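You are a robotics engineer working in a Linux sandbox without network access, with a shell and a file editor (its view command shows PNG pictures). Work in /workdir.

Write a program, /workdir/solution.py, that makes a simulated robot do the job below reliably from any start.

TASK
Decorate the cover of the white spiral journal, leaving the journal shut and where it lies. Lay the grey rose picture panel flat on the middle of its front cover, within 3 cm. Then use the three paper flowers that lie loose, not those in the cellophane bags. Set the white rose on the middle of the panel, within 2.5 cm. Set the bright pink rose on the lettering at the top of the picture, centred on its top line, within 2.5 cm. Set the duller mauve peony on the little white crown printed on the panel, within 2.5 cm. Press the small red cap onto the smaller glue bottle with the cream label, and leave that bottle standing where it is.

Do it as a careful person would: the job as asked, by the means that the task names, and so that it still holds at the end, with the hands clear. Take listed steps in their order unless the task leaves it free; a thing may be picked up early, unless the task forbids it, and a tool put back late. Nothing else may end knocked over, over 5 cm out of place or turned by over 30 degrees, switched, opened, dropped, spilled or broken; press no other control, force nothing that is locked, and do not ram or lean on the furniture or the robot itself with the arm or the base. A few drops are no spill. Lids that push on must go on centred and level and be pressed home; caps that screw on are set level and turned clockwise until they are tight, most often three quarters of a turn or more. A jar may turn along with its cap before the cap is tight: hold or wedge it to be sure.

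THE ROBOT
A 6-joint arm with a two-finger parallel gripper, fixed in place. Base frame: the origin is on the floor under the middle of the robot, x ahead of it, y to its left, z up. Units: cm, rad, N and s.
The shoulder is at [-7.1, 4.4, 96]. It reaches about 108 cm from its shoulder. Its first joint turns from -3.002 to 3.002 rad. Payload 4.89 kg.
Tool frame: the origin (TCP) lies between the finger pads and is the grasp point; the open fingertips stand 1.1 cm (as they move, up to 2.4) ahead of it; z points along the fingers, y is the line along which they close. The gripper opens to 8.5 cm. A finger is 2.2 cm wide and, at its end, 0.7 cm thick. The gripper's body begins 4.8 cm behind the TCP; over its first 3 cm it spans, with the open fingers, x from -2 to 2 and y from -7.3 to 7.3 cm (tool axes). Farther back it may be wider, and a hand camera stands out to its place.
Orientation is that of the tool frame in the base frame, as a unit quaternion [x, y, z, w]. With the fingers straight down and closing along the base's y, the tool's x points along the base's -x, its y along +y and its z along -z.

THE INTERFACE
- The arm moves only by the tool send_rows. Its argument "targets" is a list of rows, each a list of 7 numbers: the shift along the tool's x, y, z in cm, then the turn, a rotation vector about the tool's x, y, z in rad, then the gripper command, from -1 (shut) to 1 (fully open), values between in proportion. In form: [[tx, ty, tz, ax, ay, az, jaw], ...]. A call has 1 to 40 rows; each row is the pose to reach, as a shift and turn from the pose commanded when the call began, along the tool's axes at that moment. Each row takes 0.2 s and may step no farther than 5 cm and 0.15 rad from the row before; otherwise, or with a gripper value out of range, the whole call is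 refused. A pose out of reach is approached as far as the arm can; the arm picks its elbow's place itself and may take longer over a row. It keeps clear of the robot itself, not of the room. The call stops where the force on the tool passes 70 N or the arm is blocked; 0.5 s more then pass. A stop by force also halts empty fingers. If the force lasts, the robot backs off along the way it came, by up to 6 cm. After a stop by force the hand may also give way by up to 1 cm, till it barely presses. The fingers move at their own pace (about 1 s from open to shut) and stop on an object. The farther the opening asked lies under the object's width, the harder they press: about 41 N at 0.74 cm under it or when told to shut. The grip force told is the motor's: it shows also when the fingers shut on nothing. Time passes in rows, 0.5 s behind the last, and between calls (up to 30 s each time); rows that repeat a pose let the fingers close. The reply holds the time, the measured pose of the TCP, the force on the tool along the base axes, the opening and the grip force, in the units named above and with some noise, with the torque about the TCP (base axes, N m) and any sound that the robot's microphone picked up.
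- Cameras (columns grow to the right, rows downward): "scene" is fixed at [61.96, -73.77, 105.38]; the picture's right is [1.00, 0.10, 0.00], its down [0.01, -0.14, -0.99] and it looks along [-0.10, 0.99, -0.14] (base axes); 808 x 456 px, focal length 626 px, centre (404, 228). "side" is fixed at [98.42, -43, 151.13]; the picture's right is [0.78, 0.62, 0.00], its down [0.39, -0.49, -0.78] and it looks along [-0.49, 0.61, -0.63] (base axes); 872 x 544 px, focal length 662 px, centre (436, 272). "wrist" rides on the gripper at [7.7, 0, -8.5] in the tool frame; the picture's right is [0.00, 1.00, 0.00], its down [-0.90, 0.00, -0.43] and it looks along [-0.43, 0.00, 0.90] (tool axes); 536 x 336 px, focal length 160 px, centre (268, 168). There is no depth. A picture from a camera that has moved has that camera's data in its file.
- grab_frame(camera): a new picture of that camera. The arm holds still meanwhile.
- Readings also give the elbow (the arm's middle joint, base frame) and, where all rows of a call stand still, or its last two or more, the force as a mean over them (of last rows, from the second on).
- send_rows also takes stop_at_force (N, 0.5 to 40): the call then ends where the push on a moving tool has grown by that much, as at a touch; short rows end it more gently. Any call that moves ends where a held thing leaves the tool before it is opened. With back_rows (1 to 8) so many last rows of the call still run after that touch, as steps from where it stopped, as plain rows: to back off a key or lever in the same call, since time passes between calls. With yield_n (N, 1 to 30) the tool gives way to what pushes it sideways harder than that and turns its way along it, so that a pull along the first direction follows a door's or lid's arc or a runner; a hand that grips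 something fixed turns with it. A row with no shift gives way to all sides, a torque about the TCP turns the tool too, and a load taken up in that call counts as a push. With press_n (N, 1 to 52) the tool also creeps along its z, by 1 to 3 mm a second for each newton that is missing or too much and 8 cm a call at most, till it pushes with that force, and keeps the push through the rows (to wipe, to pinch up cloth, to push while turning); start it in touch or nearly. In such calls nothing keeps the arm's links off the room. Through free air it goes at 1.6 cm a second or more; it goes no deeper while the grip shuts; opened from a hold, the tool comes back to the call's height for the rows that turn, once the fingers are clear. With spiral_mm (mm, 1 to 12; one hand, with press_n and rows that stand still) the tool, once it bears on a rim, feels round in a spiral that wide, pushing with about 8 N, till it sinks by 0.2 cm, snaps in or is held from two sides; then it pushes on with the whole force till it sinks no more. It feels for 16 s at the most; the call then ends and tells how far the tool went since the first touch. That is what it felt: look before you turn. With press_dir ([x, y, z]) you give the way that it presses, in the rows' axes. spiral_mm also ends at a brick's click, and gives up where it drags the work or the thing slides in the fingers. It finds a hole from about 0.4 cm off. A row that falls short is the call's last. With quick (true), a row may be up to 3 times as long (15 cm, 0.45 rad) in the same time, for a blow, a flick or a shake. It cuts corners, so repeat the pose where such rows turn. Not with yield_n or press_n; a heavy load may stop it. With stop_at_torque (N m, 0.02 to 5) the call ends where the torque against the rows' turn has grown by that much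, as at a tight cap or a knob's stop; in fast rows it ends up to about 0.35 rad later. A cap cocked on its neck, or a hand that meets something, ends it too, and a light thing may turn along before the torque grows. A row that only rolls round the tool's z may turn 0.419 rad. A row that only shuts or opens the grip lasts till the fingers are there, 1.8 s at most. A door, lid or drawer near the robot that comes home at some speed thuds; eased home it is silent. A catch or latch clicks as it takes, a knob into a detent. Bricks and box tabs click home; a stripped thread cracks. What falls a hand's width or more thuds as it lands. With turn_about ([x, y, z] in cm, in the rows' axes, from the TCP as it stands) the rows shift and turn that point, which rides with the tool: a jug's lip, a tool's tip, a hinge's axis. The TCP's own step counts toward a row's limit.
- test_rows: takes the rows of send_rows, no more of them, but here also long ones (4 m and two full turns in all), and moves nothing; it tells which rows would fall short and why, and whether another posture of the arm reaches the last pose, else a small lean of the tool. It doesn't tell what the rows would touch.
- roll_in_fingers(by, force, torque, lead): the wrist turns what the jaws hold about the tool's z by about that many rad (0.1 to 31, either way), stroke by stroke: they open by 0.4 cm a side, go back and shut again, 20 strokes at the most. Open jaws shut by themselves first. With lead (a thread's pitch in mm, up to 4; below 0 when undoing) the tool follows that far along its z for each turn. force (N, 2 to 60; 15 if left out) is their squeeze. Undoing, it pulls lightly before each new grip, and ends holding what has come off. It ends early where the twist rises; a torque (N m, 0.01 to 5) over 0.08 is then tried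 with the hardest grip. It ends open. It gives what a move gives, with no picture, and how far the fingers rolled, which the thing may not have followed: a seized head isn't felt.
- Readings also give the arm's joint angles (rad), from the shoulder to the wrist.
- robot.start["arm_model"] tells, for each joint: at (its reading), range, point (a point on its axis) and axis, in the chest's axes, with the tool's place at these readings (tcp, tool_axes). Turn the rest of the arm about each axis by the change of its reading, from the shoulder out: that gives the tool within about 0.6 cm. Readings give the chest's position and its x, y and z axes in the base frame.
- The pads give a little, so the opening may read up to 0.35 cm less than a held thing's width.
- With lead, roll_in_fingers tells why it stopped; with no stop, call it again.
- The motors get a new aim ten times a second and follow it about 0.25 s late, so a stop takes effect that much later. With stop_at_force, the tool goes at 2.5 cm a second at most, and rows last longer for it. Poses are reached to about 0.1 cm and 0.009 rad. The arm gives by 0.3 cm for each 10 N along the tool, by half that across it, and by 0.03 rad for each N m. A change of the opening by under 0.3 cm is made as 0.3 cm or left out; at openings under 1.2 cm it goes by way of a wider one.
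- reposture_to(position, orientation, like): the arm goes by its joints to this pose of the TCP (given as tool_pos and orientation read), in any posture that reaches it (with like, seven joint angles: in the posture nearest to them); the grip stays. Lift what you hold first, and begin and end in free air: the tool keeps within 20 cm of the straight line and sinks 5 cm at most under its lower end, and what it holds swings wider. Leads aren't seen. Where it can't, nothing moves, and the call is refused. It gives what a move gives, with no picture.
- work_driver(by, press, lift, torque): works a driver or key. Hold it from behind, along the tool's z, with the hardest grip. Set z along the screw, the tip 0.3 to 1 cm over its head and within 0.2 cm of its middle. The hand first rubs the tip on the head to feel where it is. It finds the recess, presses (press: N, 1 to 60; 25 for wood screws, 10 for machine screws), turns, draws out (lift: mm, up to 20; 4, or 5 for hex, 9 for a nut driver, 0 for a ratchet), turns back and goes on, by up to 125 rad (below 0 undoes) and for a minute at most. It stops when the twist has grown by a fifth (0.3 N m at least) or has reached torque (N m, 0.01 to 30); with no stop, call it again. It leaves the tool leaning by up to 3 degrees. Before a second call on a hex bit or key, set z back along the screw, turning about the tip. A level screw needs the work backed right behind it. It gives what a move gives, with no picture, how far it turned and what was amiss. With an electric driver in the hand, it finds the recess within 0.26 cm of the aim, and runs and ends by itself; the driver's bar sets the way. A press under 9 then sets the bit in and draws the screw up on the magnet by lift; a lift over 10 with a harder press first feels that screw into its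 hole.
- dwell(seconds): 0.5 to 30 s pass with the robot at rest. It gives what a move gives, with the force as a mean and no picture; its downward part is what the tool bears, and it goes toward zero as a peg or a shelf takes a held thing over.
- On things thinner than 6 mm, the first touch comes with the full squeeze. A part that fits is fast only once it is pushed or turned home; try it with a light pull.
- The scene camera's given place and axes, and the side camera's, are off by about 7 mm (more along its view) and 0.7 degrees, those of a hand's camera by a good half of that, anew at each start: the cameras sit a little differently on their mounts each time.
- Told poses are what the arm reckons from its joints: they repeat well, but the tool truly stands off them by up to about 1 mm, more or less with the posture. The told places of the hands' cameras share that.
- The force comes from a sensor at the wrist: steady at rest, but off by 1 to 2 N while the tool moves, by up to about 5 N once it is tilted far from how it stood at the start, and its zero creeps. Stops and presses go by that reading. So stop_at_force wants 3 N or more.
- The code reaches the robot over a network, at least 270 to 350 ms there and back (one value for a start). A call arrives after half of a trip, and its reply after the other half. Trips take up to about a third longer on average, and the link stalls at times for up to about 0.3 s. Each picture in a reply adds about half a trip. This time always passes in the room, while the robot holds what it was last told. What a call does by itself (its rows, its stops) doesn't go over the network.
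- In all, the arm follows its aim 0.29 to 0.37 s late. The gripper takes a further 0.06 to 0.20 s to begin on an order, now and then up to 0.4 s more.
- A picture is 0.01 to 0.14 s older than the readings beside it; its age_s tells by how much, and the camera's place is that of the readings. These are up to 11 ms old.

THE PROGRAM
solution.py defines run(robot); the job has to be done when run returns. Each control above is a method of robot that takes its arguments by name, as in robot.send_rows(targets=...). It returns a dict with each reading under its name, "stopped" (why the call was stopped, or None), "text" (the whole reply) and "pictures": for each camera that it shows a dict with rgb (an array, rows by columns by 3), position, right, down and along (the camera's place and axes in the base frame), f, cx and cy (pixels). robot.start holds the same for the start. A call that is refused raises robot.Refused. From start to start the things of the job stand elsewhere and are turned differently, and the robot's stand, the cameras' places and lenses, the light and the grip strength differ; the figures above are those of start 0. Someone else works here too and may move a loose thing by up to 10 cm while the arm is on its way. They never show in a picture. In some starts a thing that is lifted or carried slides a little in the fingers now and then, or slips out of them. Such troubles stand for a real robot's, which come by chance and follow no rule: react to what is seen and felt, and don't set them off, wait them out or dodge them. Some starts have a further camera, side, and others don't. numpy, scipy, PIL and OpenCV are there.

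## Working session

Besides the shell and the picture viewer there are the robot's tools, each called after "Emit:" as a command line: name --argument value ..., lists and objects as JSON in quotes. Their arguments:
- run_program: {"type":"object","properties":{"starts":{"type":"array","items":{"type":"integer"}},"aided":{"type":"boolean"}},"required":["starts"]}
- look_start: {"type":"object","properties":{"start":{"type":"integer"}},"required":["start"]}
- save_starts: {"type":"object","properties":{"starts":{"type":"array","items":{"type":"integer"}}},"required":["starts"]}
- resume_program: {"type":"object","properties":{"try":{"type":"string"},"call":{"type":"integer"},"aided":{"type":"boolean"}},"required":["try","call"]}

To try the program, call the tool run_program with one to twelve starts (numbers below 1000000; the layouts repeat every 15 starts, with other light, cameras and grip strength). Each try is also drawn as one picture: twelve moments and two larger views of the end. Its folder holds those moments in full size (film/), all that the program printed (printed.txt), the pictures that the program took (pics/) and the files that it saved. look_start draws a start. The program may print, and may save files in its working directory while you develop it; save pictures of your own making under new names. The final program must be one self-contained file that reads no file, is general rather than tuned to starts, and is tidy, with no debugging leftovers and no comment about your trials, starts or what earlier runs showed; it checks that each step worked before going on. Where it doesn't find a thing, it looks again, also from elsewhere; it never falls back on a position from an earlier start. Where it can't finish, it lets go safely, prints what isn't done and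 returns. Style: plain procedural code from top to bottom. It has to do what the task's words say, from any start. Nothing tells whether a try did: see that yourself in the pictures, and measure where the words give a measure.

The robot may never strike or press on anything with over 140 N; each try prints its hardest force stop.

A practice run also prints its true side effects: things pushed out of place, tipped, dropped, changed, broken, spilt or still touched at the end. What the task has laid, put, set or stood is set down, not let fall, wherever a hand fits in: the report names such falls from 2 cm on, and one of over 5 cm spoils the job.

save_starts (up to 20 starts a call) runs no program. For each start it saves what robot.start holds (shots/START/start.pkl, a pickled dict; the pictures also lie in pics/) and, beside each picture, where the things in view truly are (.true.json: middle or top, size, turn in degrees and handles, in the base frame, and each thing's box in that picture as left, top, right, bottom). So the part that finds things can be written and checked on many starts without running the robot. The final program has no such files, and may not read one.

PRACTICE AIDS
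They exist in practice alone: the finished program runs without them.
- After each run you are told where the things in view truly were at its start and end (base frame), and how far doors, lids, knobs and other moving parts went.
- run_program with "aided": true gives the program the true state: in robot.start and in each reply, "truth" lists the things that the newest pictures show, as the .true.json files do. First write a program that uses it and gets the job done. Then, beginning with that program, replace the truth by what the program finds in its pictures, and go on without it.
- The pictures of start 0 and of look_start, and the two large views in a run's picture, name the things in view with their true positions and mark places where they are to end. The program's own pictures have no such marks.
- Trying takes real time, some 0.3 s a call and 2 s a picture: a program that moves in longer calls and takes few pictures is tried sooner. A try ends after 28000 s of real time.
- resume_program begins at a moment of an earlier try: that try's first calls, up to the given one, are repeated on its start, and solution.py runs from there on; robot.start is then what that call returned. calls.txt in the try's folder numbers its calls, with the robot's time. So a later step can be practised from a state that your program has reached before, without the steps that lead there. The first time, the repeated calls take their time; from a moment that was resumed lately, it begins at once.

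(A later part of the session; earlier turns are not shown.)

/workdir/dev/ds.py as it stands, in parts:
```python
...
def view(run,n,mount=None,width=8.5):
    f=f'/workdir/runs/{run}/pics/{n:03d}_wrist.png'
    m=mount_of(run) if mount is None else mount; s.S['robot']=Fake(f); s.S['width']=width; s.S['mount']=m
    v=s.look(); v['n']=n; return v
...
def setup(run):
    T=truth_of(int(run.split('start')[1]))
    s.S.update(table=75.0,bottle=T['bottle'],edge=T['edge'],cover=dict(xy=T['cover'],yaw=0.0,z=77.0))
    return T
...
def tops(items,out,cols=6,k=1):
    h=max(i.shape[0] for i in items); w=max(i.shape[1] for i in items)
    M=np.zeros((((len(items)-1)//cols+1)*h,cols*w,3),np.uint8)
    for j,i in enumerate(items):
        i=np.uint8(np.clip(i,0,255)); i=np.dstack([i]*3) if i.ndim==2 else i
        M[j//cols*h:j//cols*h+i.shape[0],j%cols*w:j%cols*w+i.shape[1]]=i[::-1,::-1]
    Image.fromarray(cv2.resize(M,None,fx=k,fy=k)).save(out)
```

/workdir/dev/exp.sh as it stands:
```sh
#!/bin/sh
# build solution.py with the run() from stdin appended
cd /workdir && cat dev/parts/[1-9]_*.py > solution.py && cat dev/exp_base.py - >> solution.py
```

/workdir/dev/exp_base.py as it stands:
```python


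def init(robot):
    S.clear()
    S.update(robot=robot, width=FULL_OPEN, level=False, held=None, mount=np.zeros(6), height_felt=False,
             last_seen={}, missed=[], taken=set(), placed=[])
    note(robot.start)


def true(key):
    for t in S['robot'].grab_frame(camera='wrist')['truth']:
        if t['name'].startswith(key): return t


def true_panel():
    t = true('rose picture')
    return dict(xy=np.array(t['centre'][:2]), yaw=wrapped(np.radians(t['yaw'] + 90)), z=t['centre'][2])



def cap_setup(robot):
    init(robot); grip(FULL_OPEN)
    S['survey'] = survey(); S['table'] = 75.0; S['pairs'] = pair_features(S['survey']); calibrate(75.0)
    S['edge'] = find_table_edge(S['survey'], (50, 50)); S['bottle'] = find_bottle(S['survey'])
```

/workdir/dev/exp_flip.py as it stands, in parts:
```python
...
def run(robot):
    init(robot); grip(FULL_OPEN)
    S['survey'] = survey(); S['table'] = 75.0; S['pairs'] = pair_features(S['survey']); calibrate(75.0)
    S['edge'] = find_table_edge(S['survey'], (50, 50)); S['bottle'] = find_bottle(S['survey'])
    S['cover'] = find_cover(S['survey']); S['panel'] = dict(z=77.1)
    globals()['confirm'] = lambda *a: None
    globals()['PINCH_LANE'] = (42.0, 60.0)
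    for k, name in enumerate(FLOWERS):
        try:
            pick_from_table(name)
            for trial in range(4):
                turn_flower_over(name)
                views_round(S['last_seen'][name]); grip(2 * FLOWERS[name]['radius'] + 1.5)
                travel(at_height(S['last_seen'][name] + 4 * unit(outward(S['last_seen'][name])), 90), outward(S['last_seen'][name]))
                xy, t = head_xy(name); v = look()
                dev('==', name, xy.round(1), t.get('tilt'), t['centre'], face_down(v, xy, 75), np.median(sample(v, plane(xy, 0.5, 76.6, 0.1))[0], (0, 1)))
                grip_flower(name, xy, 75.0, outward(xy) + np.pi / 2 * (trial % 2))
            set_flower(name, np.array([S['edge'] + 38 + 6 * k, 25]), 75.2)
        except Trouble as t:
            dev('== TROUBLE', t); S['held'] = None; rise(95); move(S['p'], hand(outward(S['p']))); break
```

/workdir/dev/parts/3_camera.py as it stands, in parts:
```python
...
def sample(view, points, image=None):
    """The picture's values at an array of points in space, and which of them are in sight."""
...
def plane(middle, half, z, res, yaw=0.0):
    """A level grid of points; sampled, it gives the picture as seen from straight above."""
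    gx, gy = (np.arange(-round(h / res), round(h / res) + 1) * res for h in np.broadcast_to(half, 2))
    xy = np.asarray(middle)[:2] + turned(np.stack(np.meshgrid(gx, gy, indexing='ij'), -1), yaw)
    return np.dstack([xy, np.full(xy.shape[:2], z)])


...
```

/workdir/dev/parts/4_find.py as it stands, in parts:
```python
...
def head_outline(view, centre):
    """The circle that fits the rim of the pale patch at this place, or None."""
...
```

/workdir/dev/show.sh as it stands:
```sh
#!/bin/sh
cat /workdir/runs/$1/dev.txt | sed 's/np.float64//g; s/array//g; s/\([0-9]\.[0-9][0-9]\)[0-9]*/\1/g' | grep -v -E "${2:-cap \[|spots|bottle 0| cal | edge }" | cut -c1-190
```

Emit:
run_program --starts '[1,2]' --aided true

```text
start 1: the program ran to its end; ended at 748 s after 503 calls; force stops 0; side effects: none; picture: runs/071_start1/film.png
truly, at the start (base frame, cm): rose picture panel middle [48.9, 52.2, 75.1], turned -90.0 degrees; front of the white journal top [96.0, 21.2, 77.0], turned -90.0 degrees; full-blown white paper rose middle [82.9, 37.5, 76.0], turned -90.0 degrees; full-blown pink paper rose middle [83.7, 40.8, 76.0], turned -90.0 degrees; back of the picture panel, along its top edge top [54.3, 52.2, 75.0], turned 90.0 degrees; paper peony middle [70.7, 38.3, 76.0], turned -90.0 degrees; lower right corner of the picture panel top [45.3, 49.4, 75.1], turned -90.0 degrees; paper glue bottle middle [41.4, 13.4, 80.6], turned -144.0 degrees; white card offcut middle [57.5, 58.0, 75.0], its own corners [[57.2, 63.0, 75.0], [56.5, 53.0, 75.0], [57.9, 53.0, 75.0], [58.6, 62.9, 75.0]], 100% lying open; black card offcut middle [61.5, 57.0, 75.0], its own corners [[59.5, 62.1, 75.0], [61.8, 51.5, 75.0], [63.5, 51.9, 75.0], [61.3, 62.5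, 75.0]], 100% lying open; card sheet middle [70.9, 21.1, 75.2], its own corners [[56.7, 31.8, 75.2], [57.2, 9.8, 75.2], [85.2, 10.4, 75.2], [84.6, 32.4, 75.2]], 100% lying open
truly, at the end (base frame, cm): rose picture panel middle [48.9, 52.2, 75.1], turned -90.0 degrees; front of the white journal top [96.0, 21.2, 77.0], turned -90.0 degrees; full-blown white paper rose middle [65.9, 25.1, 76.1], turned 91.0 degrees; full-blown pink paper rose middle [39.8, 42.2, 75.8], turned 160.0 degrees; back of the picture panel, along its top edge top [54.3, 52.2, 75.0], turned 90.0 degrees; paper peony middle [70.7, 38.3, 76.0], turned -90.0 degrees; lower right corner of the picture panel top [45.3, 49.4, 75.1], turned -90.0 degrees; paper glue bottle middle [41.4, 13.4, 80.6], turned -144.0 degrees; white card offcut middle [57.5, 58.0, 75.0], its own corners [[57.2, 63.0, 75.0], [56.5, 53.0, 75.0], [57.9, 53.0, 75.0], [58.6, 62.9, 75.0]], 100% lying open; black card offcut middle [61.5, 57.0, 75.0], its own corners [[59.5, 62.1, 75.0], [61.8, 51.5, 75.0], [63.5, 51.9, 75.0], [61.3, 62.5, 75.0]], 100% lying open; card sheet middle [70.9, 21.1, 75.2], its own corners [[56.7, 31.8, 75.2], [57.2, 9.8, 75.2], [85.2, 10.4, 75.2], [84.6, 32.4, 75.2]], 100% lying open; large cream paper rose middle [81.0, 44.5, 76.1], turned -33.0 degrees
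truly, parts that move: white journal cover turns from 0 (shut) to 180 (open) degrees: -0 at the start, -0 to -0 on the way, -0 at the end; first chipboard page of the white journal turns from 0 (shut) to 180 (open) degrees: -0 at the start, -0 to -0 on the way, -0 at the end; second chipboard page of the white journal turns from 0 (shut) to 180 (open) degrees: -0 at the start, -0 to -0 on the way, -0 at the end; third chipboard page of the white journal turns from 0 (shut) to 180 (open) degrees: -0 at the start, -0 to -0 on the way, -0 at the end; fourth chipboard page of the white journal turns from 0 (shut) to 180 (open) degrees: -0 at the start, -0 to -0 on the way, -0 at the end; fifth chipboard page of the white journal turns from 0 (shut) to 180 (open) degrees: -0 at the start, -0 to -0 on the way, -0 at the end; brown journal cover turns from 0 (shut) to 180 (open) degrees: -0 at the start, -0 to -0 on the way, -0 at the end; first chipboard page of the brown journal turns from 0 (shut) to 180 (open) degrees: -0 at the start, -0 to -0 on the way, -0 at the end

start 2: the program ran to its end; ended at 230 s after 145 calls; force stops 0; side effects: none; picture: runs/071_start2/film.png
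truly, at the start (base frame, cm): rose picture panel middle [28.0, 51.2, 75.1], turned -90.0 degrees; front of the white journal top [91.0, 21.2, 77.0], turned -90.0 degrees; full-blown white paper rose middle [77.9, 37.5, 76.0], turned -90.0 degrees; full-blown pink paper rose middle [78.7, 40.8, 76.0], turned -90.0 degrees; back of the picture panel, along its top edge top [33.4, 51.2, 75.0], turned 90.0 degrees; paper peony middle [54.1, 40.5, 76.0], turned -90.0 degrees; lower right corner of the picture panel top [24.4, 48.4, 75.1], turned -90.0 degrees; paper glue bottle middle [30.9, -14.9, 80.6], turned -172.0 degrees; white card offcut middle [52.5, 58.0, 75.0], its own corners [[52.2, 63.0, 75.0], [51.5, 53.1, 75.0], [52.9, 53.0, 75.0], [53.6, 62.9, 75.0]], 100% lying open
truly, at the end (base frame, cm): rose picture panel middle [28.0, 51.2, 75.1], turned -90.0 degrees; front of the white journal top [91.0, 21.2, 77.0], turned -90.0 degrees; full-blown white paper rose middle [27.8, 42.6, 75.8], turned -138.0 degrees; full-blown pink paper rose middle [78.7, 40.8, 76.0], turned -90.0 degrees; back of the picture panel, along its top edge top [33.4, 51.2, 75.0], turned 90.0 degrees; paper peony middle [54.1, 40.5, 76.0], turned -90.0 degrees; lower right corner of the picture panel top [24.4, 48.4, 75.1], turned -90.0 degrees; paper glue bottle middle [30.9, -14.9, 80.6], turned -172.0 degrees; white card offcut middle [52.5, 58.0, 75.0], its own corners [[52.2, 63.0, 75.0], [51.5, 53.1, 75.0], [52.9, 53.0, 75.0], [53.6, 62.9, 75.0]], 100% lying open; black card offcut middle [56.5, 57.0, 75.0], its own corners [[54.5, 62.1, 75.0], [56.8, 51.5, 75.0], [58.5, 51.9, 75.0], [56.3, 62.5, 75.0]], 100% lying open; card sheet middle [65.9, 21.1, 75.2], its own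 corners [[51.7, 31.8, 75.2], [52.2, 9.8, 75.2], [80.2, 10.4, 75.2], [79.6, 32.4, 75.2]], 100% lying open
truly, parts that move: white journal cover turns from 0 (shut) to 180 (open) degrees: -0 at the start, -0 to -0 on the way, -0 at the end; first chipboard page of the white journal turns from 0 (shut) to 180 (open) degrees: -0 at the start, -0 to -0 on the way, -0 at the end; second chipboard page of the white journal turns from 0 (shut) to 180 (open) degrees: -0 at the start, -0 to -0 on the way, -0 at the end; third chipboard page of the white journal turns from 0 (shut) to 180 (open) degrees: -0 at the start, -0 to -0 on the way, -0 at the end; fourth chipboard page of the white journal turns from 0 (shut) to 180 (open) degrees: -0 at the start, -0 to -0 on the way, -0 at the end; fifth chipboard page of the white journal turns from 0 (shut) to 180 (open) degrees: -0 at the start, -0 to -0 on the way, -0 at the end; sixth chipboard page of the white journal turns from 0 (shut) to 180 (open) degrees: -0 at the start, -0 to -0 on the way, -0 at the end; seventh chipboard page of the white journal turns from 0 (shut) to 180 (open) degrees: -0 at the start, -0 to -0 on the way, -0 at the end
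```

```bash
cd /workdir/dev; sh show.sh 071_start1 'head|close|cal |edge|bottle|cover' | tail -70; echo; sh show.sh 071_start2 'head|close|cal |edge|bottle|cover' | tail -30
```

```text
  175    hold white rose [39.67 42.56 77.77] 2.93 0.9 TRUE [39.6, 42.6, 75.8] yaw -139.0 tilt 178 foot 74.9
  179    hold white rose [39.66 42.56 82.29] 2.93 0.7 TRUE [39.6, 42.6, 80.3] yaw -139.0 tilt 178 foot 79.5
  183    hold white rose [40.13 41.98 82.8 ] 2.93 0.9 TRUE [40.1, 42.0, 80.9] yaw -139.0 tilt 178 foot 80.0
  187    hold white rose [40.21 41.98 78.15] 2.93 1.2 TRUE [40.2, 42.0, 76.2] yaw -139.0 tilt 177 foot 75.3
  198  grasp white rose [40.92 41.38 77.7 ] [-1.2, -4.5, 1.0] TRUE [40.4, 42.1, 75.8] yaw -138.0 tilt 178 foot 74.9
  214    hold white rose [40.91 41.34 77.74] 2.93 0.7 TRUE [40.1, 42.0, 75.8] yaw -144.0 tilt 177 foot 74.9
  217    hold white rose [40.91 41.35 79.21] 2.93 0.8 TRUE [40.1, 42.0, 77.3] yaw -144.0 tilt 177 foot 76.4
  223    hold white rose [38.72 43.22 78.36] 2.93 0.8 TRUE [40.4, 41.8, 78.5] yaw -124.0 tilt 60 foot 76.2
  225  turned TRUE [39.5, 43.2, 75.8] yaw -102.0 tilt 0 foot 75.0
  247 == white rose [39.5 43.2] 0 [39.5, 43.2, 75.8] False [181. 175. 176.]
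  255  grasp white rose [39.47 43.22 77.78] [0.3, -0.6, 0.4] TRUE [39.5, 43.2, 75.8] yaw -102.0 tilt 0 foot 75.0
  270    hold white rose [39.47 43.23 77.78] 2.93 1.0 TRUE [39.5, 43.2, 75.8] yaw -102.0 tilt 0 foot 75.0
  274    hold white rose [39.47 43.24 82.3 ] 2.93 1.0 TRUE [39.5, 43.2, 80.3] yaw -102.0 tilt 0 foot 79.5
  278    hold white rose [40.19 42.   82.77] 2.93 1.2 TRUE [40.2, 41.9, 80.8] yaw -165.0 tilt 0 foot 80.0
  282    hold white rose [40.17 42.09 78.17] 2.93 0.7 TRUE [40.1, 42.0, 76.2] yaw -165.0 tilt 1 foot 75.4
  292  grasp white rose [40.91 41.44 77.75] [-1.1, -3.9, 1.8] TRUE [40.2, 42.0, 75.8] yaw -164.0 tilt 0 foot 75.0
  308    hold white rose [40.9  41.43 77.78] 2.85 0.8 TRUE [40.1, 41.9, 75.8] yaw -165.0 tilt 1 foot 75.0
  312    hold white rose [40.89 41.42 79.22] 2.85 0.7 TRUE [40.1, 41.9, 77.2] yaw -165.0 tilt 1 foot 76.4
  318    hold white rose [38.74 43.22 78.29] 2.85 0.7 TRUE [40.3, 41.7, 78.5] yaw -109.0 tilt 121 foot 76.1
  321  turned TRUE [38.9, 42.9, 75.8] yaw -78.0 tilt 178 foot 74.9
  341 == white rose [38.9 42.9] 178 [38.9, 42.9, 75.8] True [145. 154.  64.]
  347  grasp white rose [38.95 42.92 77.75] [0.6, 0.3, 0.4] TRUE [38.9, 42.9, 75.8] yaw -78.0 tilt 178 foot 74.9
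  363    hold white rose [38.94 42.92 77.73] 3.0 0.8 TRUE [38.9, 43.0, 75.8] yaw -77.0 tilt 178 foot 74.9
  367    hold white rose [38.92 42.88 82.3 ] 3.0 1.2 TRUE [38.9, 43.0, 80.3] yaw -77.0 tilt 178 foot 79.4
  371    hold white rose [40.26 42.04 82.76] 3.0 0.8 TRUE [40.2, 42.1, 80.8] yaw -77.0 tilt 178 foot 80.0
  375    hold white rose [40.23 42.05 78.12] 3.0 0.7 TRUE [40.2, 42.1, 76.2] yaw -77.0 tilt 178 foot 75.3
  386  grasp white rose [40.9  41.4  77.83] [-1.0, -4.0, 1.6] TRUE [40.2, 42.1, 75.8] yaw -77.0 tilt 178 foot 74.9
  401    hold white rose [40.91 41.4  77.79] 2.85 0.6 TRUE [40.0, 41.9, 75.8] yaw -77.0 tilt 178 foot 74.9
  404    hold white rose [40.9  41.41 79.34] 2.85 0.6 TRUE [40.0, 41.9, 77.3] yaw -77.0 tilt 178 foot 76.5
  412    hold white rose [38.66 43.18 78.26] 2.85 0.9 TRUE [40.2, 41.6, 78.4] yaw -165.0 tilt 58 foot 76.0
  415  turned TRUE [39.3, 43.0, 75.8] yaw -179.0 tilt 0 foot 75.0
  436 == white rose [39.3 43. ] 0 [39.3, 43.0, 75.8] False [158. 155. 157.]
  444  grasp white rose [39.26 43.03 77.79] [0.4, -1.3, -0.1] TRUE [39.3, 43.0, 75.8] yaw -179.0 tilt 0 foot 75.0
  459    hold white rose [39.23 43.03 77.73] 2.85 0.4 TRUE [39.2, 42.8, 75.8] yaw -179.0 tilt 0 foot 75.0
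  462    hold white rose [39.26 43.08 82.31] 2.85 0.9 TRUE [39.2, 42.8, 80.4] yaw -179.0 tilt 0 foot 79.6
  468    hold white rose [66.18 24.97 82.92] 2.85 0.6 TRUE [65.9, 25.0, 81.0] yaw 90.0 tilt 1 foot 80.2
  472    hold white rose [66.17 25.08 78.3 ] 2.85 1.0 TRUE [65.9, 25.1, 76.4] yaw 90.0 tilt 1 foot 75.5
  475   pink rose [([83.7, 40.7], 0.37), ([83.8, 40.7], 0.48), ([83.8, 40.6], 0.56)] of 3
  489  grasp pink rose [83.71 40.66 77.99] [-0.1, 0.0, 0.1] TRUE [83.7, 40.8, 76.0] yaw -90.0 tilt 0 foot 75.2
  495    hold pink rose [83.72 40.66 78.02] 3.23 0.4 TRUE [83.7, 40.8, 76.0] yaw -90.0 tilt 0 foot 75.2
  498    hold pink rose [83.78 40.7  82.27] 3.23 0.7 TRUE [83.8, 40.8, 80.3] yaw -90.0 tilt 0 foot 79.5
  505    hold pink rose [40.21 41.98 82.76] 3.23 0.4 TRUE [40.2, 42.0, 80.8] yaw -96.0 tilt 0 foot 80.0
  509    hold pink rose [40.17 41.95 78.23] 3.23 0.8 TRUE [40.2, 42.0, 76.3] yaw -96.0 tilt 0 foot 75.4
  519  grasp pink rose [40.86 41.39 77.71] [-0.8, -4.1, 1.7] TRUE [40.2, 42.0, 75.8] yaw -96.0 tilt 0 foot 75.0
  534    hold pink rose [40.89 41.38 77.76] 2.85 2.1 TRUE [40.2, 42.1, 75.8] yaw -93.0 tilt 0 foot 75.0
  538    hold pink rose [40.9  41.38 79.23] 2.85 1.5 TRUE [40.2, 42.1, 77.3] yaw -93.0 tilt 0 foot 76.5
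  544    hold pink rose [38.71 43.26 78.32] 2.85 1.5 TRUE [40.4, 42.0, 78.4] yaw -149.0 tilt 120 foot 76.0
  546  turned TRUE [39.4, 42.9, 75.8] yaw -138.0 tilt 179 foot 74.9
  567 == pink rose [39.4 42.9] 179 [39.4, 42.9, 75.8] True [139. 145.  64.]
  573  grasp pink rose [39.42 42.88 77.75] [0.5, -0.2, 0.0] TRUE [39.4, 42.9, 75.8] yaw -138.0 tilt 179 foot 74.9
  589    hold pink rose [39.39 42.89 77.8 ] 2.89 0.8 TRUE [39.4, 42.9, 75.8] yaw -137.0 tilt 179 foot 74.9
  592    hold pink rose [39.38 42.87 82.32] 2.89 1.2 TRUE [39.4, 42.9, 80.3] yaw -137.0 tilt 179 foot 79.4
  595    hold pink rose [40.15 42.01 82.74] 2.89 0.5 TRUE [40.1, 42.1, 80.7] yaw -137.0 tilt 179 foot 79.9
  599    hold pink rose [40.23 41.98 78.17] 2.89 1.4 TRUE [40.2, 42.0, 76.2] yaw -137.0 tilt 179 foot 75.3
  611  grasp pink rose [41.03 41.41 77.82] [-1.0, -3.7, 0.6] TRUE [40.3, 42.1, 75.8] yaw -135.0 tilt 179 foot 74.9
  626    hold pink rose [41.05 41.39 77.79] 2.96 1.4 TRUE [40.2, 42.1, 75.8] yaw -135.0 tilt 179 foot 74.9
  629    hold pink rose [41.03 41.37 79.26] 2.93 1.6 TRUE [40.2, 42.1, 77.3] yaw -135.0 tilt 179 foot 76.4
  636    hold pink rose [38.74 43.22 78.34] 2.93 1.2 TRUE [40.5, 41.8, 78.4] yaw -123.0 tilt 58 foot 76.6
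  638  turned TRUE [38.6, 42.9, 75.8] yaw -132.0 tilt 0 foot 75.0
  660 == pink rose [38.6 42.9] 0 [38.6, 42.9, 75.8] False [157. 121. 136.]
  668  grasp pink rose [38.66 42.89 77.72] [0.6, -0.2, 0.2] TRUE [38.6, 42.9, 75.8] yaw -132.0 tilt 0 foot 75.0
  684    hold pink rose [38.65 42.9  77.68] 2.96 1.1 TRUE [38.7, 42.8, 75.8] yaw -134.0 tilt 1 foot 75.0
  687    hold pink rose [38.6  42.87 82.31] 2.96 1.1 TRUE [38.6, 42.8, 80.4] yaw -134.0 tilt 1 foot 79.6
  692    hold pink rose [40.26 41.96 82.76] 2.96 1.1 TRUE [40.2, 41.9, 80.9] yaw 163.0 tilt 1 foot 80.0
  696    hold pink rose [40.26 41.95 78.09] 2.96 1.0 TRUE [40.2, 41.9, 76.2] yaw 162.0 tilt 1 foot 75.4
  705  grasp pink rose [40.87 41.43 77.79] [-0.9, -3.7, 1.6] TRUE [40.1, 42.0, 75.8] yaw 161.0 tilt 0 foot 75.0
  722    hold pink rose [40.9 41.4 77.8] 2.89 1.1 TRUE [39.9, 42.2, 75.8] yaw 161.0 tilt 0 foot 75.0
  732    tighten
  742    LOST pink rose [40.87 41.39 79.26] 2.55 0.0 TRUE [39.8, 42.2, 75.8] yaw 160.0 tilt 0 foot 75.0
  742 == TROUBLE the pink rose is not in the fingers

   36   white rose [([77.7, 37.6], 0.63), ([77.8, 37.7], 0.55), ([77.8, 37.6], 0.57), ([77.8, 37.5], 0.73)] of 4
   57  grasp white rose [77.81 37.57 77.92] [-0.4, -0.3, 0.7] TRUE [77.9, 37.5, 76.0] yaw -90.0 tilt 0 foot 75.2
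   73    hold white rose [77.82 37.53 77.84] 2.93 0.6 TRUE [77.9, 37.5, 76.0] yaw -90.0 tilt 0 foot 75.2
   77    hold white rose [77.77 37.59 82.25] 2.93 0.5 TRUE [77.9, 37.5, 80.4] yaw -90.0 tilt 0 foot 79.6
   83    hold white rose [35.15 41.82 82.85] 2.93 0.4 TRUE [35.3, 41.8, 81.0] yaw -90.0 tilt 0 foot 80.2
   87    hold white rose [35.09 41.92 77.96] 2.93 0.6 TRUE [35.3, 41.9, 76.1] yaw -90.0 tilt 0 foot 75.3
   98  grasp white rose [35.8  41.47 77.78] [2.4, -0.8, -0.8] TRUE [35.2, 41.9, 75.8] yaw -90.0 tilt 0 foot 75.0
  113    hold white rose [35.79 41.47 77.78] 2.89 1.0 TRUE [35.2, 41.9, 75.8] yaw -89.0 tilt 1 foot 75.0
  116    hold white rose [35.77 41.48 79.21] 2.89 0.8 TRUE [35.2, 41.9, 77.2] yaw -89.0 tilt 1 foot 76.4
  122    hold white rose [33.53 43.06 78.37] 2.89 1.0 TRUE [35.2, 41.9, 78.7] yaw -145.0 tilt 121 foot 76.3
  125  turned TRUE [34.3, 42.7, 75.8] yaw -129.0 tilt 178 foot 74.9
  147 == white rose [34.3 42.7] 178 [34.3, 42.7, 75.8] True [153. 160.  67.]
  153  grasp white rose [34.32 42.72 77.75] [-0.5, -0.7, 0.3] TRUE [27.8, 42.6, 75.8] yaw -138.0 tilt 178 foot 74.9
  215    tighten
  226    LOST white rose [34.32 42.72 77.75] 1.63 0.0 TRUE [27.8, 42.6, 75.8] yaw -138.0 tilt 178 foot 74.9
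  226 == TROUBLE the white rose is not in the fingers
```

```bash
cd /workdir/dev; cat ds.py pics.py mont.py; ls ../runs/071_start1/pics | head -50 | tr '\n' ' '; grep -n grab_frame ../runs/071_start1/calls.txt | wc -l
```

```text
"""offline data: views of a run with the run's own calibration"""
import sys,glob,json,re,pickle,os
sys.path.insert(0,'/workdir'); sys.path.insert(0,'/workdir/dev')
import numpy as np,cv2
from PIL import Image
from scipy.spatial.transform import Rotation
import solution as s
s.dev=lambda *a: None
def truth_of(start):
    T={}
    for f in glob.glob(f'/workdir/shots/{start%15}/pics/*.true.json'):
        for t in json.load(open(f))['things']: T[t['name']]=t
    g=lambda k:[t for n,t in T.items() if n.startswith(k)][0]
    out={}
    for name,k in {'panel':'rose picture','white rose':'full-blown white','pink rose':'full-blown pink','mauve peony':'paper peony','cap':'red nozzle','bottle':'paper glue'}.items():
        try: out[name]=np.array(g(k)['centre'][:2])
        except IndexError: out[name]=None
    out['mauve peony']=out['mauve peony']+[0,1.85]
    out['cover']=np.array(g('front of the white')['top'][:2])+[0,0.85]
    out['edge']=23.0 if out['cover'][0]<93 else 28.0
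    return out
def mount_of(run):
    f=f'/workdir/dev/mounts/{run}.npy'
    if not os.path.exists(f):
        os.makedirs('/workdir/dev/mounts',exist_ok=True)
        s.S['survey']=[view(run,n,np.zeros(6)) for n in numbers(run)[:8]]; s.S['table']=75.0
        s.S['pairs']=s.pair_features(s.S['survey']); s.calibrate(75.02); np.save(f,s.S['mount']); s.S['table']=75.0
    return np.load(f)
class Fake:
    def __init__(s,f): s.f=f
    def grab_frame(s,camera):
        c=json.load(open(s.f[:-4]+'.json')); c['rgb']=np.array(Image.open(s.f).convert('RGB')); return {'pictures':{'wrist':c}}
def view(run,n,mount=None,width=8.5):
    f=f'/workdir/runs/{run}/pics/{n:03d}_wrist.png'
    m=mount_of(run) if mount is None else mount; s.S['robot']=Fake(f); s.S['width']=width; s.S['mount']=m
    v=s.look(); v['n']=n; return v
def numbers(run): return sorted(int(os.path.basename(f).split('_')[0]) for f in glob.glob(f'/workdir/runs/{run}/pics/*_wrist.png'))[1:]
def setup(run):
    T=truth_of(int(run.split('start')[1]))
    s.S.update(table=75.0,bottle=T['bottle'],edge=T['edge'],cover=dict(xy=T['cover'],yaw=0.0,z=77.0))
    return T
def survey(run): return [view(run,n) for n in numbers(run)[:8]]
def tops(items,out,cols=6,k=1):
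    h=max(i.shape[0] for i in items); w=max(i.shape[1] for i in items)
    M=np.zeros((((len(items)-1)//cols+1)*h,cols*w,3),np.uint8)
    for j,i in enumerate(items):
        i=np.uint8(np.clip(i,0,255)); i=np.dstack([i]*3) if i.ndim==2 else i
        M[j//cols*h:j//cols*h+i.shape[0],j%cols*w:j%cols*w+i.shape[1]]=i[::-1,::-1]
    Image.fromarray(cv2.resize(M,None,fx=k,fy=k)).save(out)
import glob,json,sys,numpy as np
def listing(run):
    out=[]
    for f in sorted(glob.glob(f'/workdir/runs/{run}/pics/*_wrist.png')):
        c=json.load(open(f[:-4]+'.json')); out.append((f,np.array(c['position']),np.array(c['along'])))
    return out
if __name__=='__main__':
    print(' | '.join('%s %.0f,%.0f,%.0f'%(f.split('/')[-1][:-10],*p) for f,p,a in listing(sys.argv[1])))
import sys,glob
from PIL import Image, ImageDraw
def mont(files,out,cols=3,scale=1.0,crop=None):
    ims=[Image.open(f).convert('RGB') for f in files]
    if crop: ims=[i.crop(crop) for i in ims]
    ims=[i.resize((int(i.width*scale),int(i.height*scale)),Image.LANCZOS) for i in ims]
    w=max(i.width for i in ims);h=max(i.height for i in ims)
    M=Image.new('RGB',(cols*w,((len(ims)+cols-1)//cols)*h))
    for k,i in enumerate(ims):
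        ImageDraw.Draw(i).text((3,3),files[k].split('/')[-1],fill=(255,255,0))
        M.paste(i,((k%cols)*w,(k//cols)*h))
    M.save(out)
if __name__=='__main__':
    mont(sys.argv[4:],sys.argv[1],int(sys.argv[2]),float(sys.argv[3]))
000_scene.json 000_scene.png 000_side.json 000_side.png 000_wrist.json 000_wrist.png 006_wrist.json 006_wrist.png 008_wrist.json 008_wrist.png 011_wrist.json 011_wrist.png 013_wrist.json 013_wrist.png 016_wrist.json 016_wrist.png 020_wrist.json 020_wrist.png 022_wrist.json 022_wrist.png 025_wrist.json 025_wrist.png 030_wrist.json 030_wrist.png 034_wrist.json 034_wrist.png 036_wrist.json 036_wrist.png 037_wrist.json 037_wrist.png 051_wrist.json 051_wrist.png 057_wrist.json 057_wrist.png 062_wrist.json 062_wrist.png 066_wrist.json 066_wrist.png 069_wrist.json 069_wrist.png 077_wrist.json 077_wrist.png 090_wrist.json 090_wrist.png 094_wrist.json 094_wrist.png 097_wrist.json 097_wrist.png 100_wrist.json 100_wrist.png 124
```

```bash
cd /workdir/dev; sed -e 's/for k, name in enumerate(FLOWERS):/for k, name in enumerate(["mauve peony"]):/' -e 's/range(4)/range(5)/' exp_flip.py | sh exp.sh; tail -18 ../solution.py
```

```text
    S['survey'] = survey(); S['table'] = 75.0; S['pairs'] = pair_features(S['survey']); calibrate(75.0)
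    S['edge'] = find_table_edge(S['survey'], (50, 50)); S['bottle'] = find_bottle(S['survey'])
    S['cover'] = find_cover(S['survey']); S['panel'] = dict(z=77.1)
    globals()['confirm'] = lambda *a: None
    globals()['PINCH_LANE'] = (42.0, 60.0)
    for k, name in enumerate(["mauve peony"]):
        try:
            pick_from_table(name)
            for trial in range(5):
                turn_flower_over(name)
                views_round(S['last_seen'][name]); grip(2 * FLOWERS[name]['radius'] + 1.5)
                travel(at_height(S['last_seen'][name] + 4 * unit(outward(S['last_seen'][name])), 90), outward(S['last_seen'][name]))
                xy, t = head_xy(name); v = look()
                dev('==', name, xy.round(1), t.get('tilt'), t['centre'], face_down(v, xy, 75), np.median(sample(v, plane(xy, 0.5, 76.6, 0.1))[0], (0, 1)))
                grip_flower(name, xy, 75.0, outward(xy) + np.pi / 2 * (trial % 2))
            set_flower(name, np.array([S['edge'] + 38 + 6 * k, 25]), 75.2)
        except Trouble as t:
            dev('== TROUBLE', t); S['held'] = None; rise(95); move(S['p'], hand(outward(S['p']))); break
```

Emit:
run_program --starts '[4]' --aided true

```text
start 4: the program ran to its end; ended at 597 s after 394 calls; force stops 0; side effects: rose mauve tipped; picture: runs/072_start4/film.png
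truly, at the start (base frame, cm): rose picture panel middle [44.6, 53.1, 75.1], turned -90.0 degrees; front of the white journal top [96.0, 21.2, 77.0], turned -90.0 degrees; full-blown white paper rose middle [82.9, 37.5, 76.0], turned -90.0 degrees; full-blown pink paper rose middle [83.7, 40.8, 76.0], turned -90.0 degrees; back of the picture panel, along its top edge top [50.0, 53.1, 75.0], turned 90.0 degrees; paper peony middle [72.9, 37.6, 76.0], turned -90.0 degrees; lower right corner of the picture panel top [41.0, 50.3, 75.1], turned -90.0 degrees; paper glue bottle middle [52.8, 13.9, 80.6], turned 124.0 degrees; red nozzle cap middle [49.0, -5.0, 76.4], turned -90.0 degrees; card sheet middle [70.9, 21.1, 75.2], its own corners [[56.7, 31.8, 75.2], [57.2, 9.8, 75.2], [85.2, 10.4, 75.2], [84.6, 32.4, 75.2]], 100% lying open; ivory paper rosebud middle [70.6, -2.6, 75.7], turned -12.0 degrees; small pale pink paper rose middle [72.8, -2.2, 75.9], turned -120.0 degrees; small pale pink paper rose middle [74.6, -1.2, 76.4], turned 119.0 degrees; small pale pink paper rose middle [71.6, -5.1, 75.9], turned 89.0 degrees; small ivory paper rose middle [76.3, -0.4, 75.8], turned 30.0 degrees; pale pink paper rosebud middle [73.9, -4.2, 75.8], turned 155.0 degrees
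truly, at the end (base frame, cm): rose picture panel middle [44.5, 60.6, 75.1], turned -90.0 degrees; front of the white journal top [96.0, 21.2, 77.0], turned -90.0 degrees; full-blown white paper rose middle [82.9, 37.5, 76.0], turned -90.0 degrees; full-blown pink paper rose middle [83.7, 40.8, 76.0], turned -90.0 degrees; back of the picture panel, along its top edge top [49.9, 60.6, 75.0], turned 90.0 degrees; paper peony middle [67.8, 25.9, 75.9], turned 30.0 degrees; lower right corner of the picture panel top [40.9, 57.8, 75.1], turned -90.0 degrees; paper glue bottle middle [52.8, 13.9, 80.6], turned 124.0 degrees; card sheet middle [70.9, 21.1, 75.2], its own corners [[56.7, 31.8, 75.2], [57.2, 9.8, 75.2], [85.2, 10.4, 75.2], [84.6, 32.4, 75.2]], 100% lying open; craft mat middle [79.2, 15.9, 75.1], turned -90.0 degrees; lace border strip middle [80.2, 13.0, 75.3], its own corners [[82.9, 18.4, 75.3], [74.4, 11.7, 75.3], [77.5, 7.7, 75.3], [86.0, 14.4, 75.3]], 100% lying open; large cream paper rose middle [81.0, 44.5, 76.1], turned -33.0 degrees; large deep pink paper rose middle [84.3, 44.8, 76.1], turned -90.0 degrees; small ivory paper rose middle [76.3, -0.4, 75.8], turned 30.0 degrees; white paper rosebud middle [78.2, 0.4, 75.7], turned 138.0 degrees; small pale pink paper rose middle [74.6, -1.2, 76.4], turned 119.0 degrees
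truly, parts that move: white journal cover turns from 0 (shut) to 180 (open) degrees: -0 at the start, -0 to -0 on the way, -0 at the end; first chipboard page of the white journal turns from 0 (shut) to 180 (open) degrees: -0 at the start, -0 to -0 on the way, -0 at the end; second chipboard page of the white journal turns from 0 (shut) to 180 (open) degrees: -0 at the start, -0 to -0 on the way, -0 at the end; third chipboard page of the white journal turns from 0 (shut) to 180 (open) degrees: -0 at the start, -0 to -0 on the way, -0 at the end; fourth chipboard page of the white journal turns from 0 (shut) to 180 (open) degrees: -0 at the start, -0 to -0 on the way, -0 at the end; fifth chipboard page of the white journal turns from 0 (shut) to 180 (open) degrees: -0 at the start, -0 to -0 on the way, -0 at the end; brown journal cover turns from 0 (shut) to 180 (open) degrees: -0 at the start, -0 to -0 on the way, -0 at the end; first chipboard page of the brown journal turns from 0 (shut) to 180 (open) degrees: -0 at the start, -0 to -0 on the way, -0 at the end
```

```bash
cd /workdir/dev; sh show.sh 072_start4 | grep -E '==|turned|LOST|STOP'; python3 pics.py 072_start4 | tr '|' '\n' | grep -E ',(9[89]|10[0-9]|11[0-9]) *$' | tr '\n' '|'; echo; python3 pics.py 071_start1 | tr '|' '\n' | grep -E ',(9[89]|10[0-9]|11[0-9]) *$' | tr '\n' '|'
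```

```text
  124  turned TRUE [38.6, 39.7, 75.6] yaw -102.0 tilt 174 foot 74.4
  145 == mauve peony [39.  41.6] 174 [38.6, 39.7, 75.6] True [145. 150.  76.]
  218  turned TRUE [38.0, 45.8, 75.9] yaw 122.0 tilt 0 foot 75.0
  239 == mauve peony [39.  44.2] 0 [38.0, 45.8, 75.9] False [152. 134. 141.]
  326  turned TRUE [40.9, 43.2, 75.6] yaw 22.0 tilt 174 foot 74.4
  348 == mauve peony [39.1 42.5] 174 [40.9, 43.2, 75.6] True [144. 149.  77.]
  428  turned TRUE [37.3, 44.9, 75.9] yaw 122.0 tilt 0 foot 75.0
  451 == mauve peony [38.3 43.3] 0 [37.3, 44.9, 75.9] False [161. 141. 149.]
  535  turned TRUE [40.9, 43.9, 75.6] yaw 32.0 tilt 174 foot 74.4
  556 == mauve peony [39.3 42.9] 174 [40.9, 43.9, 75.6] True [139. 144.  75.]
000 47,11,117 | 006 30,0,119 | 008 49,12,116 | 011 47,13,114 | 013 35,48,117 | 016 55,35,111 | 020 68,44,109 | 022 72,36,105 | 025 74,18,104 | 030 70,38,99 | 101 33,41,108 | 103 41,34,109 | 107 38,39,99 | 108 38,39,99 | 109 38,39,99 | 174 33,41,109 | 176 41,34,108 | 179 38,39,99 | 180 38,39,99 | 182 38,39,99 | 253 33,41,109 | 255 41,34,109 | 259 38,39,98 | 260 38,39,99 | 261 38,39,99 | 328 33,41,108 | 330 41,34,109 | 334 38,39,99 | 335 38,39,99 | 336 38,39,99 | 403 33,41,108 | 405 41,34,109 | 408 38,39,99 | 409 38,39,99 | 410 38,39,99 |
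000 38,36,116 | 006 30,0,118 | 008 49,12,116 | 011 47,13,114 | 013 35,48,117 | 016 55,35,112 | 020 68,44,109 | 022 72,36,105 | 025 74,18,104 | 030 80,36,99 | 107 33,41,109 | 110 42,34,109 | 115 38,39,99 | 116 38,39,99 | 182 33,41,109 | 184 41,34,109 | 188 38,39,99 | 189 38,39,99 | 253 33,41,109 | 255 41,34,108 | 258 38,39,99 | 259 38,39,99 | 322 33,41,109 | 325 41,34,109 | 328 38,39,99 | 329 38,39,99 | 364 80,39,98 | 417 33,41,108 | 420 41,34,109 | 423 38,39,99 | 424 38,39,99 | 484 33,41,109 | 486 41,34,109 | 491 38,39,99 | 492 38,39,99 |
```

```bash
cd /workdir/dev; cat > t13.py <<'E'
from ds import *
cases=[('067_start2013',(88.8,40.3),[182,201,204,222,225]),('071_start1',(39.6,42.6),[107,110,115]),('071_start1',(38.9,42.9),[253,255,258]),('071_start1',(39.4,42.9),[417,420,423]),
('072_start4',(39,41.6),[101,103,107]),('072_start4',(39.1,42.5),[253,255,259]),('072_start4',(39.3,42.9),[403,405,408])]
ims=[]
for run,xy,ns in cases:
    setup(run); xy=np.array(xy)
    for n in ns:
        v=view(run,n,width=4.9)
        h=s.head_outline(v,xy)
        c=np.median(s.sample(v,s.plane(h['xy'] if h else xy,0.5,76.8,0.1))[0],(0,1))
        print(run,n,h and {k:np.round(h[k],2).tolist() for k in h},c)
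        ims.append(s.sample(v,s.plane(xy,4,75.9,0.05))[0])
tops(ims,'/tmp/a.png',8)
E
python3 t13.py
```

```text
Traceback (most recent call last):
numpy._core._exceptions._UFuncOutputCastingError: Cannot cast ufunc 'multiply' output from dtype('float64') to dtype('bool') with casting rule 'same_kind'

During handling of the above exception, another exception occurred:

Traceback (most recent call last):
  File "/workdir/dev/t13.py", line 11, in <module>
    print(run,n,h and {k:np.round(h[k],2).tolist() for k in h},c)
                         ~~~~~~~~^^^^^^^^
numpy._core._exceptions._UFuncOutputCastingError: Cannot cast ufunc 'multiply' output from dtype('float64') to dtype('bool') with casting rule 'same_kind'
```

View /tmp/a.png

```text
The path /tmp/a.png does not exist. Please provide a valid path.
```

```bash
cd /workdir/dev; sed -i 's/np.round(h\[k\],2)/np.round(np.float64(h[k]),2)/' t13.py; python3 t13.py | sed "s/'//g"
```

```text
067_start2013 182 {xy: [88.97, 40.2], radius: 1.95, roundness: 0.88, tint: 0.82, pale: 0.0, veil: 0.3} [156. 167.  82.]
067_start2013 201 {xy: [88.93, 40.16], radius: 1.92, roundness: 0.91, tint: 0.84, pale: 0.0, veil: 0.35} [174. 187. 114.]
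067_start2013 204 {xy: [89.02, 40.16], radius: 1.94, roundness: 0.97, tint: 0.83, pale: 0.0, veil: 0.37} [162. 174. 101.]
067_start2013 222 {xy: [88.94, 40.19], radius: 1.92, roundness: 0.94, tint: 0.82, pale: 0.0, veil: 0.38} [161. 172.  93.]
067_start2013 225 {xy: [89.01, 40.2], radius: 1.94, roundness: 0.97, tint: 0.84, pale: 0.0, veil: 0.3} [169. 182. 104.]
071_start1 107 {xy: [39.86, 42.53], radius: 1.95, roundness: 1.0, tint: 0.83, pale: 0.0, veil: 0.09} [152. 160.  79.]
071_start1 110 {xy: [39.84, 42.52], radius: 1.93, roundness: 1.0, tint: 0.83, pale: 0.0, veil: 0.0} [152. 161.  83.]
071_start1 115 {xy: [39.86, 42.55], radius: 1.92, roundness: 1.0, tint: 0.79, pale: 0.0, veil: 0.0} [132. 140.  59.]
071_start1 253 {xy: [39.13, 42.97], radius: 1.95, roundness: 1.0, tint: 0.82, pale: 0.0, veil: 0.02} [140. 147.  74.]
071_start1 255 {xy: [39.09, 42.95], radius: 1.93, roundness: 1.0, tint: 0.82, pale: 0.0, veil: 0.0} [138. 146.  76.]
071_start1 258 {xy: [39.11, 42.96], radius: 1.91, roundness: 1.0, tint: 0.79, pale: 0.0, veil: 0.0} [132. 139.  59.]
071_start1 417 {xy: [39.54, 42.82], radius: 1.95, roundness: 1.0, tint: 0.87, pale: 0.0, veil: 0.05} [153. 155.  77.]
071_start1 420 {xy: [39.52, 42.78], radius: 1.95, roundness: 1.0, tint: 0.86, pale: 0.0, veil: 0.0} [140. 140.  71.]
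071_start1 423 {xy: [39.51, 42.81], radius: 1.92, roundness: 1.0, tint: 0.83, pale: 0.0, veil: 0.0} [143. 149.  63.]
072_start4 101 {xy: [39.05, 41.62], radius: 1.58, roundness: 1.0, tint: 0.95, pale: 0.0, veil: 0.01} [149. 148.  96.]
072_start4 103 {xy: [39.08, 41.55], radius: 1.57, roundness: 1.0, tint: 0.94, pale: 0.0, veil: 0.0} [142. 141.  91.]
072_start4 107 {xy: [39.02, 41.56], radius: 1.55, roundness: 1.0, tint: 0.9, pale: 0.0, veil: 0.0} [144. 149.  76.]
072_start4 253 {xy: [39.11, 42.54], radius: 1.56, roundness: 1.0, tint: 0.94, pale: 0.0, veil: 0.0} [142. 140.  91.]
072_start4 255 {xy: [39.17, 42.52], radius: 1.57, roundness: 1.0, tint: 0.95, pale: 0.0, veil: 0.0} [149. 145.  98.]
072_start4 259 {xy: [39.14, 42.53], radius: 1.53, roundness: 1.0, tint: 0.91, pale: 0.0, veil: 0.0} [139. 144.  73.]
072_start4 403 {xy: [39.29, 42.92], radius: 1.56, roundness: 1.0, tint: 0.95, pale: 0.0, veil: 0.01} [139. 136.  91.]
072_start4 405 {xy: [39.35, 42.88], radius: 1.57, roundness: 1.0, tint: 0.96, pale: 0.0, veil: 0.0} [133. 131.  87.]
072_start4 408 {xy: [39.28, 42.88], radius: 1.53, roundness: 1.0, tint: 0.91, pale: 0.0, veil: 0.0} [130. 135.  70.]
```

View /tmp/a.png

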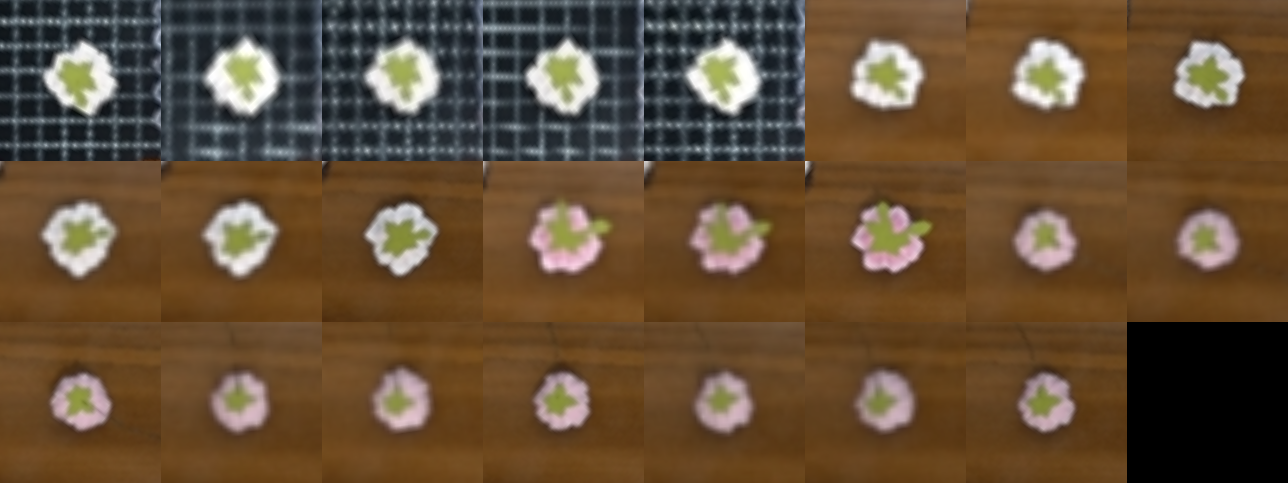

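```bash
cd /workdir/dev; sh show.sh 071_start1 xxx | grep -A2 '==' | cut -c1-120; sh show.sh 072_start4 xxx| grep -A2 '==' | cut -c1-120
```

```text
  153 == white rose [39.7 42.6] 178 [39.7, 42.6, 75.8] True [129. 137.  57.]
  157    head (([ 0.15, -0.07]), 1.91, 1.0, 0.78)
  159    head (([ 0.13, -0.05]), 1.91, 0.97, 0.78)
--
  247 == white rose [39.5 43.2] 0 [39.5, 43.2, 75.8] False [181. 175. 176.]
  253    head (([ 0.2 , -0.06]), 1.68, 1.0, 1.03)
  255    head (([ 0.22, -0.08]), 1.66, 1.0, 1.03)
--
  341 == white rose [38.9 42.9] 178 [38.9, 42.9, 75.8] True [145. 154.  64.]
  345    head (([0.16, 0.02]), 1.94, 1.0, 0.79)
  347    head (([0.16, 0.01]), 1.94, 1.0, 0.8)
--
  436 == white rose [39.3 43. ] 0 [39.3, 43.0, 75.8] False [158. 155. 157.]
  442    head (([ 0.27, -0.04]), 1.66, 1.0, 1.03)
  444    head (([ 0.35, -0.05]), 1.65, 1.0, 1.03)
--
  567 == pink rose [39.4 42.9] 179 [39.4, 42.9, 75.8] True [139. 145.  64.]
  571    head (([ 0.06, -0.11]), 1.92, 0.84, 0.85)
  573    head (([ 0.05, -0.1 ]), 1.9, 0.84, 0.86)
--
  660 == pink rose [38.6 42.9] 0 [38.6, 42.9, 75.8] False [157. 121. 136.]
  666    head (([ 0.11, -0.13]), 1.65, 1.0, 1.21)
  668    head (([ 0.17, -0.12]), 1.66, 1.0, 1.24)
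--
  742 == TROUBLE the pink rose is not in the fingers
  145 == mauve peony [39.  41.6] 174 [38.6, 39.7, 75.6] True [145. 150.  76.]
  150    head (([-0.08, -0.03]), 1.56, 0.88, 0.94)
  152    head (([-0.15, -0.09]), 1.47, 0.78, 0.99)
--
  239 == mauve peony [39.  44.2] 0 [38.0, 45.8, 75.9] False [152. 134. 141.]
  246    head (([0.07, 0.01]), 1.5, 1.0, 1.11)
  248    head (([0.04, 0.  ]), 1.5, 1.0, 1.11)
--
  348 == mauve peony [39.1 42.5] 174 [40.9, 43.2, 75.6] True [144. 149.  77.]
  353    head (([-0.09, -0.06]), 1.49, 0.88, 0.96)
  355    head (([-0.08, -0.04]), 1.47, 0.78, 0.98)
--
  451 == mauve peony [38.3 43.3] 0 [37.3, 44.9, 75.9] False [161. 141. 149.]
  458    head (([ 0.03, -0.  ]), 1.48, 1.0, 1.1)
  460    head (([0.06, 0.02]), 1.5, 1.0, 1.11)
--
  556 == mauve peony [39.3 42.9] 174 [40.9, 43.9, 75.6] True [139. 144.  75.]
  561    head (([-0.03, -0.01]), 1.48, 0.84, 0.95)
  563    head (([-0.07, -0.04]), 1.47, 0.78, 0.97)
```

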